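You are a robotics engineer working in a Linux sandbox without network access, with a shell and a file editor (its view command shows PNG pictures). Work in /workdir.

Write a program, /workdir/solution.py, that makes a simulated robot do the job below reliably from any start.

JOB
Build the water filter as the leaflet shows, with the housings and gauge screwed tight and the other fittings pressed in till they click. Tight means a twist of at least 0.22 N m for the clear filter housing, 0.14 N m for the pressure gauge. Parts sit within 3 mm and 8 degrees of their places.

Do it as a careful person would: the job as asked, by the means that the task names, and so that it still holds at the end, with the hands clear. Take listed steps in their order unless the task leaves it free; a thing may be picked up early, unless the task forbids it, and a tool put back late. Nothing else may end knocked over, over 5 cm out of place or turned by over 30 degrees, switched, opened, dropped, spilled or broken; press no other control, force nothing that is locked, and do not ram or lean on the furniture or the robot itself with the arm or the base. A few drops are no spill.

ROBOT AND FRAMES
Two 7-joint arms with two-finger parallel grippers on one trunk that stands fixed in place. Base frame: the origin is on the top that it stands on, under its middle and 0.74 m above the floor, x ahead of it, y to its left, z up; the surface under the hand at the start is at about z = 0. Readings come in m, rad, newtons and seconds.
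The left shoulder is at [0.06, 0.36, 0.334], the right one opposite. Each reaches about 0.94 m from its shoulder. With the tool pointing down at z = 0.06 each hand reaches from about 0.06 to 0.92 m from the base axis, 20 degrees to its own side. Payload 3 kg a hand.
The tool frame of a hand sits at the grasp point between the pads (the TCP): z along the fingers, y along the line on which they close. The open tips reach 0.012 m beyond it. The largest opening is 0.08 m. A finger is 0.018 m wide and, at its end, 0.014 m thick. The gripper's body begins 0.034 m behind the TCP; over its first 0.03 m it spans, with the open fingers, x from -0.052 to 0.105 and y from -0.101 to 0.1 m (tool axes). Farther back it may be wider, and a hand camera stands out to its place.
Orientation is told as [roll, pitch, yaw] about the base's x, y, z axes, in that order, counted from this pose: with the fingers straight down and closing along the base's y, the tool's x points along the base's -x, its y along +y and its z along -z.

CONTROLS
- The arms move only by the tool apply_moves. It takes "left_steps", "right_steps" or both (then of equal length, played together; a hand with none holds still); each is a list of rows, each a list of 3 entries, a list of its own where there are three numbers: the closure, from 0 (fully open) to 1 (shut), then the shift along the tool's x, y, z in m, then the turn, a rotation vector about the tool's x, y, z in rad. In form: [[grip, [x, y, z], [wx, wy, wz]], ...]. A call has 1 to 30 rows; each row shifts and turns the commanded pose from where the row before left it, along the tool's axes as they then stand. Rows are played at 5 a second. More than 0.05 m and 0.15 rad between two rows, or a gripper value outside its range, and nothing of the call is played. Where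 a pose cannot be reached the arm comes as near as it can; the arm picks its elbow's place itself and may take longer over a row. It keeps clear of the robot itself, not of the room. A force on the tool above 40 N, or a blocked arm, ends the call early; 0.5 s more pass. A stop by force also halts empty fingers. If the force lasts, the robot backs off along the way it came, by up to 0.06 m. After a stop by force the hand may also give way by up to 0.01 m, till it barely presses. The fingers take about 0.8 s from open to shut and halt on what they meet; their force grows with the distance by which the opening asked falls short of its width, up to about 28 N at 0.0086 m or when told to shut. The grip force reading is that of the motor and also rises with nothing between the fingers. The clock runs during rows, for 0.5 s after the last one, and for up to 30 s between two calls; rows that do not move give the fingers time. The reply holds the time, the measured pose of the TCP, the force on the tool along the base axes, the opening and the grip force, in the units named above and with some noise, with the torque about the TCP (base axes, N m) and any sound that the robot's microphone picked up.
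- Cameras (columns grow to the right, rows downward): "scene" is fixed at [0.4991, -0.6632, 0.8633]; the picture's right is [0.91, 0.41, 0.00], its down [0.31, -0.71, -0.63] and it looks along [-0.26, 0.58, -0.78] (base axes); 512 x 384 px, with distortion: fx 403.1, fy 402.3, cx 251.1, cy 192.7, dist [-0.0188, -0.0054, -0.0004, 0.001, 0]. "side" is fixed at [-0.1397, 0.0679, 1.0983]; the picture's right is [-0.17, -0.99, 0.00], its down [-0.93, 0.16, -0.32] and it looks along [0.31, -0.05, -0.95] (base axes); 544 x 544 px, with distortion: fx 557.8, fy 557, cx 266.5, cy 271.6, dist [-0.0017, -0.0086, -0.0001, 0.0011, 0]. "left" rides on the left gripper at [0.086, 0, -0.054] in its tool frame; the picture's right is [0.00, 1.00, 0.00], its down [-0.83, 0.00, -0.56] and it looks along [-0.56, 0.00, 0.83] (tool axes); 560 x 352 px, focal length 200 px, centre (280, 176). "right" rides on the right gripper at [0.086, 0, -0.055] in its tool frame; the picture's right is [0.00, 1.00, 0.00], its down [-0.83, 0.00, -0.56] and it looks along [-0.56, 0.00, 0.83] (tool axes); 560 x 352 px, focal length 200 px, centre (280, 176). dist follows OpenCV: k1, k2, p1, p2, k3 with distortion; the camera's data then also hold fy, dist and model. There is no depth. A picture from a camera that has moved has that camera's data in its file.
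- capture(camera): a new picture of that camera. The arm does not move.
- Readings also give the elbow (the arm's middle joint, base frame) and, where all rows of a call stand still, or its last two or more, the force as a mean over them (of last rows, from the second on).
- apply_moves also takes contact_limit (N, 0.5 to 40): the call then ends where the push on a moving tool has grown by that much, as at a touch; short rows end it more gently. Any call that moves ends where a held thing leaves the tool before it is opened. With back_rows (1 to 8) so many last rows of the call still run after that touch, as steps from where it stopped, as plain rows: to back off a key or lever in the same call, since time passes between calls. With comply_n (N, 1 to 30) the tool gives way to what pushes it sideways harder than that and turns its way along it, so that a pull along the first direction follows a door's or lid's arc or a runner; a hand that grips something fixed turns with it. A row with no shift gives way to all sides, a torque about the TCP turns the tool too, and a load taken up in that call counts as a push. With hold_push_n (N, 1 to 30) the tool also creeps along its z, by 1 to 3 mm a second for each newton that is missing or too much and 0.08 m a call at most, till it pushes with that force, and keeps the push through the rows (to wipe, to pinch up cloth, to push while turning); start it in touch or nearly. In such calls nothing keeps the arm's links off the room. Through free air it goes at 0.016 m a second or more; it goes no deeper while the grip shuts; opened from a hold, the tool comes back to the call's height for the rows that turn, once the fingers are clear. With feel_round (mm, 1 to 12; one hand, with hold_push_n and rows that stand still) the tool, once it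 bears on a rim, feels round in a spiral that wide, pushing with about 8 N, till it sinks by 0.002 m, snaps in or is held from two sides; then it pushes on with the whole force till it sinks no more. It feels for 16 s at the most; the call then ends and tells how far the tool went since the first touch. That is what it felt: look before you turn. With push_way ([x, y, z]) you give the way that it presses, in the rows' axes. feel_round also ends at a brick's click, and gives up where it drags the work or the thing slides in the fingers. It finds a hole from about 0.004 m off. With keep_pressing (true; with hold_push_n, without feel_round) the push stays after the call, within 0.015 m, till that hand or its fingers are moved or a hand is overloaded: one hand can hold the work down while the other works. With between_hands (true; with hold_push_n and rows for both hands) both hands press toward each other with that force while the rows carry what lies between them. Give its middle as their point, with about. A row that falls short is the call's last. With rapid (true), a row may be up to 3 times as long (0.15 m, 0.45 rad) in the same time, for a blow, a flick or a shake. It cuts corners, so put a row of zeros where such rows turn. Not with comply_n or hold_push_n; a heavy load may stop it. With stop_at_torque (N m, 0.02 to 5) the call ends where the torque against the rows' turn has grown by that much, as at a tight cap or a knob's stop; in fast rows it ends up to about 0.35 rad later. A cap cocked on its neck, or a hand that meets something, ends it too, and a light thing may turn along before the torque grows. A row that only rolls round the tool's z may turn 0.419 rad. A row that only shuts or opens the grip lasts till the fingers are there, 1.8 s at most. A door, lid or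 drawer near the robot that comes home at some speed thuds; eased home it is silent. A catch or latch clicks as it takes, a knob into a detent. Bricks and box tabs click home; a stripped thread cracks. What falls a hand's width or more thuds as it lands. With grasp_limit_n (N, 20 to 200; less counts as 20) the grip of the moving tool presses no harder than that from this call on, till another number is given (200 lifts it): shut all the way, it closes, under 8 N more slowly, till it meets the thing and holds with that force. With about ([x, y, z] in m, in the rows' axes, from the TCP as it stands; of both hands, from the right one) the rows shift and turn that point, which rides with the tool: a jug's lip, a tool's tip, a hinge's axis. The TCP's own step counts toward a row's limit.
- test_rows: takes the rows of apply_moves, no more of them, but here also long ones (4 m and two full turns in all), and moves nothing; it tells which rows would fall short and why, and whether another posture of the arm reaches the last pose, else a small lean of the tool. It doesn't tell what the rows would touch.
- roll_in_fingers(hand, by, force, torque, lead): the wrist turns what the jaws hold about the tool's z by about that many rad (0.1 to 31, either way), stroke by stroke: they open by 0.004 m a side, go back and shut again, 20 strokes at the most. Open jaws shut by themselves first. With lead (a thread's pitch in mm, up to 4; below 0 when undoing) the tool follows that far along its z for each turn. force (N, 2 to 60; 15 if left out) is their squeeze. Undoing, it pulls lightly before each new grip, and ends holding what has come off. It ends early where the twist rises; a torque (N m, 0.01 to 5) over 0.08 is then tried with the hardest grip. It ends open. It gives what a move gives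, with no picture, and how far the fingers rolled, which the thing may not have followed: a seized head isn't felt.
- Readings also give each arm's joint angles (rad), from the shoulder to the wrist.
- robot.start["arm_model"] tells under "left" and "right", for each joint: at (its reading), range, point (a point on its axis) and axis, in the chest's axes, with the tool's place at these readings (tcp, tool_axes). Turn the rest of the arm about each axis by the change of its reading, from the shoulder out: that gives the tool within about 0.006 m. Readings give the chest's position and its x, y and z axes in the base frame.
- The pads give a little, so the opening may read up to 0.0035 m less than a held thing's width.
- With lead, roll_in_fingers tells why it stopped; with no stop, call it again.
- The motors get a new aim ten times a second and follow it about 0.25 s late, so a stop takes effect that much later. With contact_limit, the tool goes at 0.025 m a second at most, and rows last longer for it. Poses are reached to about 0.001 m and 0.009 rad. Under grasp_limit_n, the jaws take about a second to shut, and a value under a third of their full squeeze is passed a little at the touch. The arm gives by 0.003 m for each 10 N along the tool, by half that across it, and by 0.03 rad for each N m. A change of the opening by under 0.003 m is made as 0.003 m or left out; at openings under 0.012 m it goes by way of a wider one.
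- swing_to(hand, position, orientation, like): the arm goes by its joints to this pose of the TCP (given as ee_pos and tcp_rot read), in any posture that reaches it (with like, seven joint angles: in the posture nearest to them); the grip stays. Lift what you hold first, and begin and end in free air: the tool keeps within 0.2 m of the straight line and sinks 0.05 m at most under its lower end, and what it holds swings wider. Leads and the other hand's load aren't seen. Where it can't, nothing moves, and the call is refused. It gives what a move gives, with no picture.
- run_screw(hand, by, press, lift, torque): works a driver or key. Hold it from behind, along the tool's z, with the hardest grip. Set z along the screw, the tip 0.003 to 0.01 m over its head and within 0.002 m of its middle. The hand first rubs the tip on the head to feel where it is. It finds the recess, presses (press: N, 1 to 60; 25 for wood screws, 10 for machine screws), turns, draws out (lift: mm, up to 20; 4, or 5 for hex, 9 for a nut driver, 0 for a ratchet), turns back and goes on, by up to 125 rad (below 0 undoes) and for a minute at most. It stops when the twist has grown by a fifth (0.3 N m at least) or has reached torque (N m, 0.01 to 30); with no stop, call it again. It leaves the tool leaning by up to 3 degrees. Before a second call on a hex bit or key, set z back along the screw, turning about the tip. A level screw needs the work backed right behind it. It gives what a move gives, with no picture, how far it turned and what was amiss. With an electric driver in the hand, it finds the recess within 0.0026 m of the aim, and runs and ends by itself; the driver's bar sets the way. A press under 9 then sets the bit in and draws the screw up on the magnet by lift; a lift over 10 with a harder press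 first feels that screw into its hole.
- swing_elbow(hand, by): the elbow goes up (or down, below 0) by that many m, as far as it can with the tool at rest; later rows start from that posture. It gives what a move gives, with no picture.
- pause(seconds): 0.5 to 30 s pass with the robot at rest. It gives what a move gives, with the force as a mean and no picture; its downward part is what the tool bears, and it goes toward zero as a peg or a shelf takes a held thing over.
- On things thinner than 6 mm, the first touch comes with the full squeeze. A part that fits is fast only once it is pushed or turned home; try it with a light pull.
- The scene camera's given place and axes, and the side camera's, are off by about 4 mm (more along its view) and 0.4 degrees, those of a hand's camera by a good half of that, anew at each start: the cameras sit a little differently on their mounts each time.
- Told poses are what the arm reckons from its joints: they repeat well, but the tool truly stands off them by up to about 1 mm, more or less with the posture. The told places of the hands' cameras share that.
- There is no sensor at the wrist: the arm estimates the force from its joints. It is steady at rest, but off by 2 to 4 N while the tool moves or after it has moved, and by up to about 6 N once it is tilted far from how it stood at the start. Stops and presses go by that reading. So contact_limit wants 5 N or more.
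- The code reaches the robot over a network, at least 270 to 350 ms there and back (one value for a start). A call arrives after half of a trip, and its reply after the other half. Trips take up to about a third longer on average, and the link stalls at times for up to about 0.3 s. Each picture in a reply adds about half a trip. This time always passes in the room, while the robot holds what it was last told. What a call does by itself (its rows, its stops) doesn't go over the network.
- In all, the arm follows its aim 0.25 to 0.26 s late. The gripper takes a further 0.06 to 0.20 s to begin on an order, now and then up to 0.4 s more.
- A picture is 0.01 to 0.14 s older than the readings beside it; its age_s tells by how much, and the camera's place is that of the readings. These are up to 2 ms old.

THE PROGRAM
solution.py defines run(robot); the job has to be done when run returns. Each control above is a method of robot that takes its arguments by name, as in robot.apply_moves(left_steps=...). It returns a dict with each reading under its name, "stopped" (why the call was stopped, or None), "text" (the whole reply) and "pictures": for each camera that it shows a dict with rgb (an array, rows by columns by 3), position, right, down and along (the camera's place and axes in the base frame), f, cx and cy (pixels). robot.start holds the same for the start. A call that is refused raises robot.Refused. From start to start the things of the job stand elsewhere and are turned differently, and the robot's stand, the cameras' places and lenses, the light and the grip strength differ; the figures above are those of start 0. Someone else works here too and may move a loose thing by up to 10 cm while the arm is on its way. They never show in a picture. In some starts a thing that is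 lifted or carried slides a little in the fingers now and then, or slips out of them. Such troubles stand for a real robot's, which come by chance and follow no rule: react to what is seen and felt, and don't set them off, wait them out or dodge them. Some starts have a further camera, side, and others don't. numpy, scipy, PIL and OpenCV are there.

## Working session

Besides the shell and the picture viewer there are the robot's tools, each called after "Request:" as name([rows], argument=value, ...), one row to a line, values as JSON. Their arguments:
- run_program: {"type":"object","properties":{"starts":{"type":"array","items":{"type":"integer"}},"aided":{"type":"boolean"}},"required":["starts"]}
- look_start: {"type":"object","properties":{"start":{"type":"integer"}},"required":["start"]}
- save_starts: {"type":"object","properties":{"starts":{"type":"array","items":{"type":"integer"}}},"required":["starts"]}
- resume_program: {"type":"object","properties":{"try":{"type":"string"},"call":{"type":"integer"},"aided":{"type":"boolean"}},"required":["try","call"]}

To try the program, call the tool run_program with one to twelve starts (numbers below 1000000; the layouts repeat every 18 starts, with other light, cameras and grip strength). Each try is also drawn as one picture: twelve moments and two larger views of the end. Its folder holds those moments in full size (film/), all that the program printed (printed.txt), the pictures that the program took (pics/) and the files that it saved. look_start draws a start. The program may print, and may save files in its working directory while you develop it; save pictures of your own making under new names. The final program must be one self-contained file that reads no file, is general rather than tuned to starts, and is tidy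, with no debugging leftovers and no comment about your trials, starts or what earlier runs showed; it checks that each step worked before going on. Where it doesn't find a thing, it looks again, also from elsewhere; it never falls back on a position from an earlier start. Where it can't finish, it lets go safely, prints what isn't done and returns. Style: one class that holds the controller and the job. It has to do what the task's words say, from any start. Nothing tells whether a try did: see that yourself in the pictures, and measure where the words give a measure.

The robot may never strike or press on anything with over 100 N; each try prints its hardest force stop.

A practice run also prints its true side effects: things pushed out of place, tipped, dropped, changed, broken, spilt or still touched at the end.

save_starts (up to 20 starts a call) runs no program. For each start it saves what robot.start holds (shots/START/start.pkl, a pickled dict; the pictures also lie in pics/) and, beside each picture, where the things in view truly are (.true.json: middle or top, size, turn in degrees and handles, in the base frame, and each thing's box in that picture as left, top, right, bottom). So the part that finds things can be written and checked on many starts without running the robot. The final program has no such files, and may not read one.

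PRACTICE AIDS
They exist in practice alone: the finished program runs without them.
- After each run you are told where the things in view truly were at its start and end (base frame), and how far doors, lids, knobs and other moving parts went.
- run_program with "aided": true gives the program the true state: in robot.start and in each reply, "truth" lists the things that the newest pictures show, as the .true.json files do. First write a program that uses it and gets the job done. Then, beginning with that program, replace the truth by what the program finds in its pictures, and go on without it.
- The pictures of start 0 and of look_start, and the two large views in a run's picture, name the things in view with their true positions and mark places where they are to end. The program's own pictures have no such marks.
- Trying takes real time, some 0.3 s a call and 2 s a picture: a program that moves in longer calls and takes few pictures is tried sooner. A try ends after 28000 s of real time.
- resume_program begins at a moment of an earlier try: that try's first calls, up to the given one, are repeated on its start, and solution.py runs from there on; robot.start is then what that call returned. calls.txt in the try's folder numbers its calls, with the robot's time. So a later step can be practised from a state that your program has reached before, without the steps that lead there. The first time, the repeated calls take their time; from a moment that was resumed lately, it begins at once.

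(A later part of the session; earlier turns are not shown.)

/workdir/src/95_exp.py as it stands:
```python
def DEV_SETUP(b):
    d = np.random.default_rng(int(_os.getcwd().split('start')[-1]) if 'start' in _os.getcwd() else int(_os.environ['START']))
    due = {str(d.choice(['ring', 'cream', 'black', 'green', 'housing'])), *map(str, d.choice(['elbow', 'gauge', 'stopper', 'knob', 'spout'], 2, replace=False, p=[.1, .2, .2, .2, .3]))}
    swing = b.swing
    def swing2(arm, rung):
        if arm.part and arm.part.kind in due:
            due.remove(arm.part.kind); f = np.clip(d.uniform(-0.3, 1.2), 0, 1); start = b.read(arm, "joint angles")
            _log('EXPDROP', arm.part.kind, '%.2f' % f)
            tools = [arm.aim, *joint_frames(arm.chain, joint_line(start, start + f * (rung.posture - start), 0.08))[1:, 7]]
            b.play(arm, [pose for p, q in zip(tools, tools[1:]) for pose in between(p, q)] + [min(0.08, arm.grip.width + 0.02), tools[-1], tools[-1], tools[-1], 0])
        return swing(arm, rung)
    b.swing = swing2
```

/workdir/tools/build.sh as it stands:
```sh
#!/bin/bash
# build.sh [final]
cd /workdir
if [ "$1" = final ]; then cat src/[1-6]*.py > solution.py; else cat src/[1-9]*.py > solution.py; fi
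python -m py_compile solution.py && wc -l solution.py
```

Request:
run_program(starts=[163,164,167,169,170,172,174,176,177,178], aided=true)

```text
start 163: the program ran to its end; ended at 1256 s after 606 calls; force stops 0; side effects: none; picture: runs/025_start163/film.png
truly, at the start (base frame, m): filter base middle [0.325, 0.104, 0.029], turned -4.0 degrees; orange sealing ring middle [0.275, 0.515, 0.017], turned -94.0 degrees; cream sediment filter middle [0.483, -0.013, 0.02], turned -11.0 degrees; orange sealing ring middle [0.269, 0.431, 0.017], turned -94.0 degrees; black carbon filter middle [0.396, -0.26, 0.054], turned 72.0 degrees; orange sealing ring middle [0.263, 0.347, 0.017], turned -94.0 degrees; green mineral filter middle [0.253, -0.287, 0.054], turned -46.0 degrees; clear filter housing middle [0.44, 0.505, 0.064], turned -94.0 degrees; clear filter housing middle [0.353, 0.225, 0.039], turned 151.0 degrees; clear filter housing middle [0.443, 0.297, 0.064], turned -121.0 degrees; white inlet elbow middle [0.383, 0.533, 0.016], turned 30.0 degrees; pressure gauge middle [0.263, -0.181, 0.025], turned -85.0 degrees; red flush stopper middle [0.367, 0.411, 0.021], turned -142.0 degrees; blue flow knob middle [0.278, -0.064, 0.019], turned 44.0 degrees; steel filter spout middle [0.456, -0.276, 0.089], turned -96.0 degrees; water filter leaflet middle [0.614, 0.182, 0.133], turned -93.0 degrees
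truly, at the end (base frame, m): filter base middle [0.326, 0.105, 0.029], turned -4.0 degrees; orange sealing ring middle [0.328, 0.128, 0.036], turned 130.0 degrees; cream sediment filter middle [0.242, 0.135, 0.083], turned -105.0 degrees; orange sealing ring middle [0.241, 0.136, 0.036], turned 131.0 degrees; black carbon filter middle [0.328, 0.128, 0.083], turned -168.0 degrees; orange sealing ring middle [0.413, 0.123, 0.036], turned -61.0 degrees; green mineral filter middle [0.413, 0.123, 0.083], turned -61.0 degrees; clear filter housing middle [0.242, 0.135, 0.094], turned -162.0 degrees; clear filter housing middle [0.413, 0.123, 0.094], turned -60.0 degrees; clear filter housing middle [0.328, 0.129, 0.094], turned -155.0 degrees; white inlet elbow middle [0.194, 0.071, 0.055], turned -5.0 degrees; pressure gauge middle [0.263, 0.065, 0.053], turned -175.0 degrees; red flush stopper middle [0.323, 0.061, 0.048], turned 128.0 degrees; blue flow knob middle [0.383, 0.057, 0.051], turned -108.0 degrees; steel filter spout middle [0.469, 0.051, 0.115], turned -3.0 degrees

start 164: the program ran to its end; ended at 1177 s after 552 calls; force stops 0; side effects: none; picture: runs/025_start164/film.png
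truly, at the start (base frame, m): filter base middle [0.338, 0.046, 0.029], turned 11.0 degrees; orange sealing ring middle [0.265, 0.405, 0.017], turned -92.0 degrees; cream sediment filter middle [0.43, -0.192, 0.054], turned -107.0 degrees; orange sealing ring middle [0.263, 0.321, 0.017], turned -92.0 degrees; black carbon filter middle [0.374, -0.394, 0.054], turned -171.0 degrees; orange sealing ring middle [0.26, 0.237, 0.017], turned -92.0 degrees; green mineral filter middle [0.338, -0.331, 0.054], turned 43.0 degrees; clear filter housing middle [0.445, 0.515, 0.028], turned 179.0 degrees; clear filter housing middle [0.361, 0.51, 0.028], turned 91.0 degrees; clear filter housing middle [0.464, 0.225, 0.064], turned -13.0 degrees; white inlet elbow middle [0.374, 0.38, 0.016], turned 38.0 degrees; pressure gauge middle [0.248, -0.292, 0.025], turned -15.0 degrees; red flush stopper middle [0.338, 0.233, 0.021], turned -172.0 degrees; blue flow knob middle [0.271, -0.165, 0.019], turned -92.0 degrees; steel filter spout middle [0.457, -0.361, 0.089], turned -90.0 degrees; water filter leaflet middle [0.634, 0.06, 0.133], turned -93.0 degrees
truly, at the end (base frame, m): filter base middle [0.338, 0.047, 0.029], turned 11.0 degrees; orange sealing ring middle [0.418, 0.087, 0.036], turned 5.0 degrees; cream sediment filter middle [0.249, 0.054, 0.083], turned -77.0 degrees; orange sealing ring middle [0.333, 0.07, 0.036], turned 71.0 degrees; black carbon filter middle [0.333, 0.069, 0.083], turned -17.0 degrees; orange sealing ring middle [0.248, 0.054, 0.036], turned -49.0 degrees; green mineral filter middle [0.418, 0.086, 0.083], turned -3.0 degrees; clear filter housing middle [0.333, 0.07, 0.094], turned 172.0 degrees; clear filter housing middle [0.418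, 0.087, 0.094], turned -69.0 degrees; clear filter housing middle [0.249, 0.054, 0.094], turned -6.0 degrees; white inlet elbow middle [0.219, -0.022, 0.055], turned 12.0 degrees; pressure gauge middle [0.287, -0.008, 0.053], turned -178.0 degrees; red flush stopper middle [0.346, 0.003, 0.048], turned -26.0 degrees; blue flow knob middle [0.405, 0.015, 0.051], turned -122.0 degrees; steel filter spout middle [0.49, 0.032, 0.115], turned 12.0 degrees

start 167: the program ran to its end; ended at 1392 s after 663 calls; force stops 0; side effects: none; picture: runs/025_start167/film.png
truly, at the start (base frame, m): filter base middle [0.285, -0.001, 0.029], turned 14.0 degrees; orange sealing ring middle [0.288, 0.405, 0.017], turned -90.0 degrees; cream sediment filter middle [0.326, -0.467, 0.02], turned 95.0 degrees; orange sealing ring middle [0.288, 0.321, 0.017], turned -90.0 degrees; black carbon filter middle [0.414, -0.204, 0.054], turned 128.0 degrees; orange sealing ring middle [0.288, 0.237, 0.017], turned -90.0 degrees; green mineral filter middle [0.403, -0.291, 0.054], turned -92.0 degrees; clear filter housing middle [0.464, 0.366, 0.064], turned 22.0 degrees; clear filter housing middle [0.567, 0.281, 0.028], turned -1.0 degrees; clear filter housing middle [0.527, 0.114, 0.028], turned -163.0 degrees; white inlet elbow middle [0.354, 0.219, 0.016], turned 58.0 degrees; pressure gauge middle [0.23, -0.22, 0.017], turned -19.0 degrees; red flush stopper middle [0.394, 0.334, 0.021], turned 173.0 degrees; blue flow knob middle [0.279, -0.148, 0.016], turned -98.0 degrees; steel filter spout middle [0.452, -0.364, 0.089], turned -92.0 degrees; water filter leaflet middle [0.644, -0.011, 0.133], turned -90.0 degrees
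truly, at the end (base frame, m): filter base middle [0.282, 0.0, 0.029], turned 15.0 degrees; orange sealing ring middle [0.358, 0.045, 0.036], turned 115.0 degrees; cream sediment filter middle [0.193, 0.0, 0.083], turned -164.0 degrees; orange sealing ring middle [0.275, 0.022, 0.036], turned -46.0 degrees; black carbon filter middle [0.276, 0.022, 0.083], turned 114.0 degrees; orange sealing ring middle [0.193, 0.0, 0.036], turned -88.0 degrees; green mineral filter middle [0.358, 0.046, 0.083], turned -61.0 degrees; clear filter housing middle [0.192, 0.0, 0.094], turned -44.0 degrees; clear filter housing middle [0.275, 0.023, 0.094], turned -68.0 degrees; clear filter housing middle [0.358, 0.045, 0.094], turned 6.0 degrees; white inlet elbow middle [0.168, -0.077, 0.055], turned 16.0 degrees; pressure gauge middle [0.235, -0.059, 0.053], turned 160.0 degrees; red flush stopper middle [0.293, -0.043, 0.048], turned 112.0 degrees; blue flow knob middle [0.351, -0.027, 0.051], turned -61.0 degrees; steel filter spout middle [0.435, -0.004, 0.115], turned 16.0 degrees

start 169: the program ran to its end; ended at 1234 s after 574 calls; force stops 2, the hardest at 40 N; side effects: none; picture: runs/025_start169/film.png
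truly, at the start (base frame, m): filter base middle [0.361, -0.082, 0.029], turned -91.0 degrees; orange sealing ring middle [0.265, 0.31, 0.017], turned -91.0 degrees; cream sediment filter middle [0.295, -0.476, 0.054], turned -127.0 degrees; orange sealing ring middle [0.264, 0.226, 0.017], turned -91.0 degrees; black carbon filter middle [0.344, -0.406, 0.054], turned -179.0 degrees; orange sealing ring middle [0.263, 0.142, 0.017], turned -91.0 degrees; green mineral filter middle [0.431, -0.34, 0.054], turned -3.0 degrees; clear filter housing middle [0.43, 0.309, 0.064], turned -91.0 degrees; clear filter housing middle [0.452, 0.208, 0.064], turned 147.0 degrees; clear filter housing middle [0.359, 0.339, 0.064], turned 2.0 degrees; white inlet elbow middle [0.357, 0.122, 0.016], turned -6.0 degrees; pressure gauge middle [0.252, -0.392, 0.027], turned -94.0 degrees; red flush stopper middle [0.355, 0.155, 0.021], turned 177.0 degrees; blue flow knob middle [0.258, -0.314, 0.019], turned -94.0 degrees; steel filter spout middle [0.418, -0.48, 0.089], turned -94.0 degrees; water filter leaflet middle [0.624, -0.073, 0.133], turned -89.0 degrees
truly, at the end (base frame, m): filter base middle [0.362, -0.083, 0.029], turned -91.0 degrees; orange sealing ring middle [0.383, -0.169, 0.036], turned 43.0 degrees; cream sediment filter middle [0.387, 0.002, 0.083], turned 14.0 degrees; orange sealing ring middle [0.386, -0.083, 0.036], turned -150.0 degrees; black carbon filter middle [0.386, -0.083, 0.083], turned -104.0 degrees; orange sealing ring middle [0.387, 0.003, 0.036], turned -60.0 degrees; green mineral filter middle [0.384, -0.169, 0.083], turned 27.0 degrees; clear filter housing middle [0.388, 0.003, 0.094], turned -99.0 degrees; clear filter housing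 middle [0.384, -0.169, 0.094], turned -77.0 degrees; clear filter housing middle [0.386, -0.083, 0.094], turned -59.0 degrees; white inlet elbow middle [0.321, 0.048, 0.055], turned -92.0 degrees; pressure gauge middle [0.319, -0.022, 0.053], turned 56.0 degrees; red flush stopper middle [0.318, -0.082, 0.048], turned -64.0 degrees; blue flow knob middle [0.316, -0.142, 0.051], turned 73.0 degrees; steel filter spout middle [0.316, -0.229, 0.115], turned -87.0 degrees

start 170: the program ran to its end; ended at 1459 s after 659 calls; force stops 0; side effects: none; picture: runs/025_start170/film.png
truly, at the start (base frame, m): filter base middle [0.335, 0.011, 0.029], turned 166.0 degrees; orange sealing ring middle [0.277, 0.399, 0.017], turned -87.0 degrees; cream sediment filter middle [0.468, -0.193, 0.054], turned 83.0 degrees; orange sealing ring middle [0.281, 0.315, 0.017], turned -87.0 degrees; black carbon filter middle [0.388, -0.227, 0.054], turned 63.0 degrees; orange sealing ring middle [0.285, 0.232, 0.017], turned -87.0 degrees; green mineral filter middle [0.335, -0.371, 0.054], turned 4.0 degrees; clear filter housing middle [0.45, 0.515, 0.028], turned 176.0 degrees; clear filter housing middle [0.482, 0.317, 0.064], turned 156.0 degrees; clear filter housing middle [0.493, 0.132, 0.028], turned -170.0 degrees; white inlet elbow middle [0.391, 0.187, 0.012], turned -146.0 degrees; pressure gauge middle [0.268, -0.259, 0.027], turned -104.0 degrees; red flush stopper middle [0.38, 0.249, 0.021], turned 91.0 degrees; blue flow knob middle [0.247, -0.191, 0.019], turned -60.0 degrees; steel filter spout middle [0.418, -0.374, 0.089], turned -104.0 degrees; water filter leaflet middle [0.634, -0.039, 0.133], turned -89.0 degrees
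truly, at the end (base frame, m): filter base middle [0.333, 0.011, 0.029], turned 165.0 degrees; orange sealing ring middle [0.327, -0.013, 0.036], turned 157.0 degrees; cream sediment filter middle [0.41, -0.034, 0.083], turned 113.0 degrees; orange sealing ring middle [0.243, 0.009, 0.036], turned -59.0 degrees; black carbon filter middle [0.327, -0.012, 0.083], turned 98.0 degrees; orange sealing ring middle [0.41, -0.035, 0.036], turned -43.0 degrees; green mineral filter middle [0.244, 0.009, 0.083], turned -101.0 degrees; clear filter housing middle [0.327, -0.013, 0.094], turned 153.0 degrees; clear filter housing middle [0.41, -0.035, 0.094], turned 103.0 degrees; clear filter housing middle [0.244, 0.009, 0.094], turned 153.0 degrees; white inlet elbow middle [0.47, 0.02, 0.055], turned 168.0 degrees; pressure gauge middle [0.403, 0.038, 0.053], turned -44.0 degrees; red flush stopper middle [0.345, 0.053, 0.048], turned -148.0 degrees; blue flow knob middle [0.287, 0.068, 0.051], turned -39.0 degrees; steel filter spout middle [0.203, 0.092, 0.115], turned 163.0 degrees

start 172: the program ran to its end; ended at 1050 s after 462 calls; force stops 0; side effects: none; picture: runs/025_start172/film.png
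truly, at the start (base frame, m): filter base middle [0.288, -0.079, 0.029], turned -154.0 degrees; orange sealing ring middle [0.218, 0.297, 0.017], turned -89.0 degrees; cream sediment filter middle [0.266, -0.439, 0.054], turned 90.0 degrees; orange sealing ring middle [0.219, 0.213, 0.017], turned -89.0 degrees; black carbon filter middle [0.406, -0.382, 0.054], turned -18.0 degrees; orange sealing ring middle [0.22, 0.129, 0.017], turned -89.0 degrees; green mineral filter middle [0.364, -0.286, 0.054], turned -31.0 degrees; clear filter housing middle [0.305, 0.415, 0.028], turned -175.0 degrees; clear filter housing middle [0.414, 0.241, 0.064], turned -177.0 degrees; clear filter housing middle [0.326, 0.098, 0.064], turned -1.0 degrees; white inlet elbow middle [0.395, 0.154, 0.016], turned 159.0 degrees; pressure gauge middle [0.238, -0.346, 0.025], turned 79.0 degrees; red flush stopper middle [0.305, 0.209, 0.021], turned 147.0 degrees; blue flow knob middle [0.188, -0.299, 0.015], turned -79.0 degrees; steel filter spout middle [0.381, -0.481, 0.089], turned -102.0 degrees; water filter leaflet middle [0.578, 0.017, 0.133], turned -94.0 degrees
truly, at the end (base frame, m): filter base middle [0.287, -0.079, 0.029], turned -154.0 degrees; orange sealing ring middle [0.22, -0.138, 0.036], turned -30.0 degrees; cream sediment filter middle [0.376, -0.063, 0.083], turned 166.0 degrees; orange sealing ring middle [0.375, -0.064, 0.036], turned 8.0 degrees; black carbon filter middle [0.298, -0.1, 0.083], turned 118.0 degrees; orange sealing ring middle [0.298, -0.101, 0.036], turned 43.0 degrees; green mineral filter middle [0.22, -0.138, 0.083], turned 134.0 degrees; clear filter housing middle [0.22, -0.138, 0.094], turned 15.0 degrees; clear filter housing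 middle [0.298, -0.101, 0.094], turned 159.0 degrees; clear filter housing middle [0.375, -0.064, 0.094], turned -23.0 degrees; white inlet elbow middle [0.385, 0.017, 0.055], turned -154.0 degrees; pressure gauge middle [0.322, -0.014, 0.053], turned 169.0 degrees; red flush stopper middle [0.268, -0.04, 0.048], turned -92.0 degrees; blue flow knob middle [0.402, -0.129, 0.011], turned -52.0 degrees; steel filter spout middle [0.382, -0.482, 0.089], turned -102.0 degrees
Not done: knob, spout (there is no way to get the knob to its place).

start 174: the program ran to its end; ended at 1660 s after 760 calls; force stops 1, the hardest at 40 N; side effects: none; picture: runs/025_start174/film.png
truly, at the start (base frame, m): filter base middle [0.322, -0.004, 0.029], turned -176.0 degrees; orange sealing ring middle [0.279, 0.356, 0.017], turned -94.0 degrees; cream sediment filter middle [0.445, -0.236, 0.054], turned 78.0 degrees; orange sealing ring middle [0.273, 0.272, 0.017], turned -94.0 degrees; black carbon filter middle [0.38, -0.446, 0.054], turned 27.0 degrees; orange sealing ring middle [0.267, 0.189, 0.017], turned -94.0 degrees; green mineral filter middle [0.299, -0.528, 0.02], turned 177.0 degrees; clear filter housing middle [0.542, 0.419, 0.028], turned 130.0 degrees; clear filter housing middle [0.471, 0.273, 0.064], turned -88.0 degrees; clear filter housing middle [0.459, 0.151, 0.064], turned 38.0 degrees; white inlet elbow middle [0.379, 0.343, 0.016], turned -118.0 degrees; pressure gauge middle [0.25, -0.335, 0.025], turned 33.0 degrees; red flush stopper middle [0.345, 0.179, 0.016], turned 176.0 degrees; blue flow knob middle [0.238, -0.229, 0.019], turned -53.0 degrees; steel filter spout middle [0.443, -0.427, 0.089], turned -93.0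 degrees; water filter leaflet middle [0.619, -0.055, 0.133], turned -89.0 degrees
truly, at the end (base frame, m): filter base middle [0.32, -0.007, 0.029], turned -177.0 degrees; orange sealing ring middle [0.236, -0.035, 0.036], turned 102.0 degrees; cream sediment filter middle [0.408, -0.025, 0.083], turned 107.0 degrees; orange sealing ring middle [0.322, -0.031, 0.036], turned -6.0 degrees; black carbon filter middle [0.322, -0.031, 0.083], turned -93.0 degrees; orange sealing ring middle [0.408, -0.025, 0.036], turned -108.0 degrees; green mineral filter middle [0.236, -0.036, 0.083], turned 164.0 degrees; clear filter housing middle [0.236, -0.035, 0.094], turned 42.0 degrees; clear filter housing middle [0.322, -0.031, 0.094], turned -144.0 degrees; clear filter housing middle [0.408, -0.026, 0.094], turned 15.0 degrees; white inlet elbow middle [0.447, 0.044, 0.055], turned -176.0 degrees; pressure gauge middle [0.378, 0.041, 0.053], turned 101.0 degrees; red flush stopper middle [0.318, 0.037, 0.048], turned -126.0 degrees; blue flow knob middle [0.258, 0.034, 0.051], turned 37.0 degrees; steel filter spout middle [0.118, 0.071, 0.008], turned 58.0 degrees
Not done: spout (there is no way to get the spout to its place).

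start 176: the program ran to its end; ended at 1115 s after 528 calls; force stops 0; side effects: none; picture: runs/025_start176/film.png
truly, at the start (base frame, m): filter base middle [0.324, -0.014, 0.029], turned -159.0 degrees; orange sealing ring middle [0.28, 0.359, 0.017], turned -90.0 degrees; cream sediment filter middle [0.263, -0.447, 0.054], turned 52.0 degrees; orange sealing ring middle [0.28, 0.275, 0.017], turned -90.0 degrees; black carbon filter middle [0.48, -0.317, 0.054], turned 149.0 degrees; orange sealing ring middle [0.28, 0.191, 0.017], turned -90.0 degrees; green mineral filter middle [0.396, -0.315, 0.054], turned 4.0 degrees; clear filter housing middle [0.45, 0.469, 0.028], turned -177.0 degrees; clear filter housing middle [0.37, 0.156, 0.064], turned 6.0 degrees; clear filter housing middle [0.472, 0.182, 0.064], turned -38.0 degrees; white inlet elbow middle [0.496, 0.289, 0.012], turned 55.0 degrees; pressure gauge middle [0.248, -0.309, 0.025], turned -67.0 degrees; red flush stopper middle [0.4, 0.293, 0.021], turned -93.0 degrees; blue flow knob middle [0.227, -0.215, 0.015], turned -152.0 degrees; steel filter spout middle [0.453, -0.407, 0.089], turned -90.0 degrees; water filter leaflet middle [0.638, -0.036, 0.133], turned -89.0 degrees
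truly, at the end (base frame, m): filter base middle [0.324, -0.013, 0.029], turned -159.0 degrees; orange sealing ring middle [0.253, -0.066, 0.036], turned 151.0 degrees; cream sediment filter middle [0.414, -0.005, 0.083], turned -42.0 degrees; orange sealing ring middle [0.413, -0.004, 0.036], turned 89.0 degrees; black carbon filter middle [0.334, -0.035, 0.083], turned 179.0 degrees; orange sealing ring middle [0.333, -0.035, 0.036], turned 151.0 degrees; green mineral filter middle [0.253, -0.066, 0.083], turned -10.0 degrees; clear filter housing middle [0.253, -0.066, 0.094], turned 39.0 degrees; clear filter housing middle [0.333, -0.035, 0.094], turned -4.0 degrees; clear filter housing middle [0.413, -0.004, 0.094], turned -75.0 degrees; white inlet elbow middle [0.429, 0.075, 0.055], turned -158.0 degrees; pressure gauge middle [0.333, 0.013, 0.051], turned 122.0 degrees; red flush stopper middle [0.4, 0.293, 0.021], turned -93.0 degrees; blue flow knob middle [0.227, -0.215, 0.015], turned -152.0 degrees; steel filter spout middle [0.454, -0.408, 0.089], turned -91.0 degrees
Not done: gauge, stopper, knob, spout (there is no way to get the gauge to its place).

start 177: the program ran to its end; ended at 1008 s after 439 calls; force stops 0; side effects: none; picture: runs/025_start177/film.png
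truly, at the start (base frame, m): filter base middle [0.306, -0.054, 0.029], turned 9.0 degrees; orange sealing ring middle [0.23, 0.359, 0.017], turned -90.0 degrees; cream sediment filter middle [0.34, -0.397, 0.054], turned 90.0 degrees; orange sealing ring middle [0.23, 0.275, 0.017], turned -90.0 degrees; black carbon filter middle [0.394, -0.25, 0.054], turned 26.0 degrees; orange sealing ring middle [0.23, 0.191, 0.017], turned -90.0 degrees; green mineral filter middle [0.434, -0.323, 0.054], turned -136.0 degrees; clear filter housing middle [0.476, 0.445, 0.028], turned 138.0 degrees; clear filter housing middle [0.508, 0.31, 0.028], turned 90.0 degrees; clear filter housing middle [0.422, 0.185, 0.064], turned -20.0 degrees; white inlet elbow middle [0.379, 0.33, 0.016], turned 45.0 degrees; pressure gauge middle [0.217, -0.313, 0.025], turned -60.0 degrees; red flush stopper middle [0.319, 0.188, 0.021], turned 120.0 degrees; blue flow knob middle [0.227, -0.191, 0.011], turned -122.0 degrees; steel filter spout middle [0.403, -0.425, 0.089], turned -92.0 degrees; water filter leaflet middle [0.59, -0.069, 0.133], turned -89.0 degrees
truly, at the end (base frame, m): filter base middle [0.305, -0.054, 0.029], turned 9.0 degrees; orange sealing ring middle [0.386, -0.017, 0.036], turned -81.0 degrees; cream sediment filter middle [0.216, -0.045, 0.083], turned -90.0 degrees; orange sealing ring middle [0.301, -0.03, 0.036], turned 151.0 degrees; black carbon filter middle [0.301, -0.031, 0.083], turned -4.0 degrees; orange sealing ring middle [0.216, -0.045, 0.036], turned 73.0 degrees; green mineral filter middle [0.386, -0.016, 0.083], turned 105.0 degrees; clear filter housing middle [0.301, -0.03, 0.094], turned 173.0 degrees; clear filter housing middle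 [0.386, -0.016, 0.094], turned -23.0 degrees; clear filter housing middle [0.216, -0.044, 0.094], turned -73.0 degrees; white inlet elbow middle [0.185, -0.118, 0.055], turned 10.0 degrees; pressure gauge middle [0.253, -0.107, 0.053], turned -137.0 degrees; red flush stopper middle [0.421, -0.056, 0.042], turned -177.0 degrees; blue flow knob middle [0.227, -0.191, 0.011], turned -122.0 degrees; steel filter spout middle [0.403, -0.427, 0.089], turned -92.0 degrees
Not done: stopper, knob, spout (there is no way to get the stopper to its place).

start 178: the program ran to its end; ended at 1564 s after 738 calls; force stops 0; side effects: none; picture: runs/025_start178/film.png
truly, at the start (base frame, m): filter base middle [0.382, 0.109, 0.029], turned 93.0 degrees; orange sealing ring middle [0.277, 0.499, 0.017], turned -89.0 degrees; cream sediment filter middle [0.321, -0.251, 0.054], turned 132.0 degrees; orange sealing ring middle [0.279, 0.415, 0.017], turned -89.0 degrees; black carbon filter middle [0.429, -0.165, 0.054], turned -118.0 degrees; orange sealing ring middle [0.281, 0.331, 0.017], turned -89.0 degrees; green mineral filter middle [0.402, -0.247, 0.054], turned 56.0 degrees; clear filter housing middle [0.467, 0.503, 0.064], turned 79.0 degrees; clear filter housing middle [0.444, 0.418, 0.064], turned -89.0 degrees; clear filter housing middle [0.446, 0.332, 0.064], turned -89.0 degrees; white inlet elbow middle [0.356, 0.519, 0.016], turned 125.0 degrees; pressure gauge middle [0.259, -0.116, 0.017], turned -8.0 degrees; red flush stopper middle [0.394, 0.343, 0.021], turned -145.0 degrees; blue flow knob middle [0.271, -0.186, 0.019], turned -127.0 degrees; steel filter spout middle [0.481, -0.289, 0.089], turned -90.0 degrees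; water filter leaflet middle [0.635, 0.072, 0.133], turned -92.0 degrees
truly, at the end (base frame, m): filter base middle [0.381, 0.109, 0.029], turned 93.0 degrees; orange sealing ring middle [0.362, 0.021, 0.036], turned 136.0 degrees; cream sediment filter middle [0.362, 0.022, 0.083], turned -48.0 degrees; orange sealing ring middle [0.352, 0.194, 0.036], turned -132.0 degrees; black carbon filter middle [0.357, 0.108, 0.083], turned -84.0 degrees; orange sealing ring middle [0.358, 0.108, 0.036], turned -21.0 degrees; green mineral filter middle [0.352, 0.193, 0.083], turned 145.0 degrees; clear filter housing middle [0.362, 0.022, 0.094], turned 10.0 degrees; clear filter housing middle [0.357, 0.108, 0.094], turned -142.0 degrees; clear filter housing middle [0.353, 0.194, 0.094], turned -127.0 degrees; white inlet elbow middle [0.432, -0.018, 0.055], turned 93.0 degrees; pressure gauge middle [0.428, 0.051, 0.053], turned 7.0 degrees; red flush stopper middle [0.425, 0.111, 0.048], turned -160.0 degrees; blue flow knob middle [0.422, 0.171, 0.051], turned -97.0 degrees; steel filter spout middle [0.441, -0.245, 0.008], turned -173.0 degrees
Not done: spout (there is no way to get the spout to its place).
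```

```bash
cd /workdir; mv src/95_exp.py tools/exp_drop2.py; tools/build.sh; ls src; wc -l src/*
```

```text
2449 solution.py
10_geometry.py
20_models.py
30_vision.py
32_colour.py
34_search.py
36_track.py
40_arm.py
42_plan.py
44_ways.py
60_builder.py
90_dev.py
   262 src/10_geometry.py
   101 src/20_models.py
    93 src/30_vision.py
    82 src/32_colour.py
   397 src/34_search.py
    93 src/36_track.py
   115 src/40_arm.py
   378 src/42_plan.py
   134 src/44_ways.py
   720 src/60_builder.py
    74 src/90_dev.py
  2449 total
```

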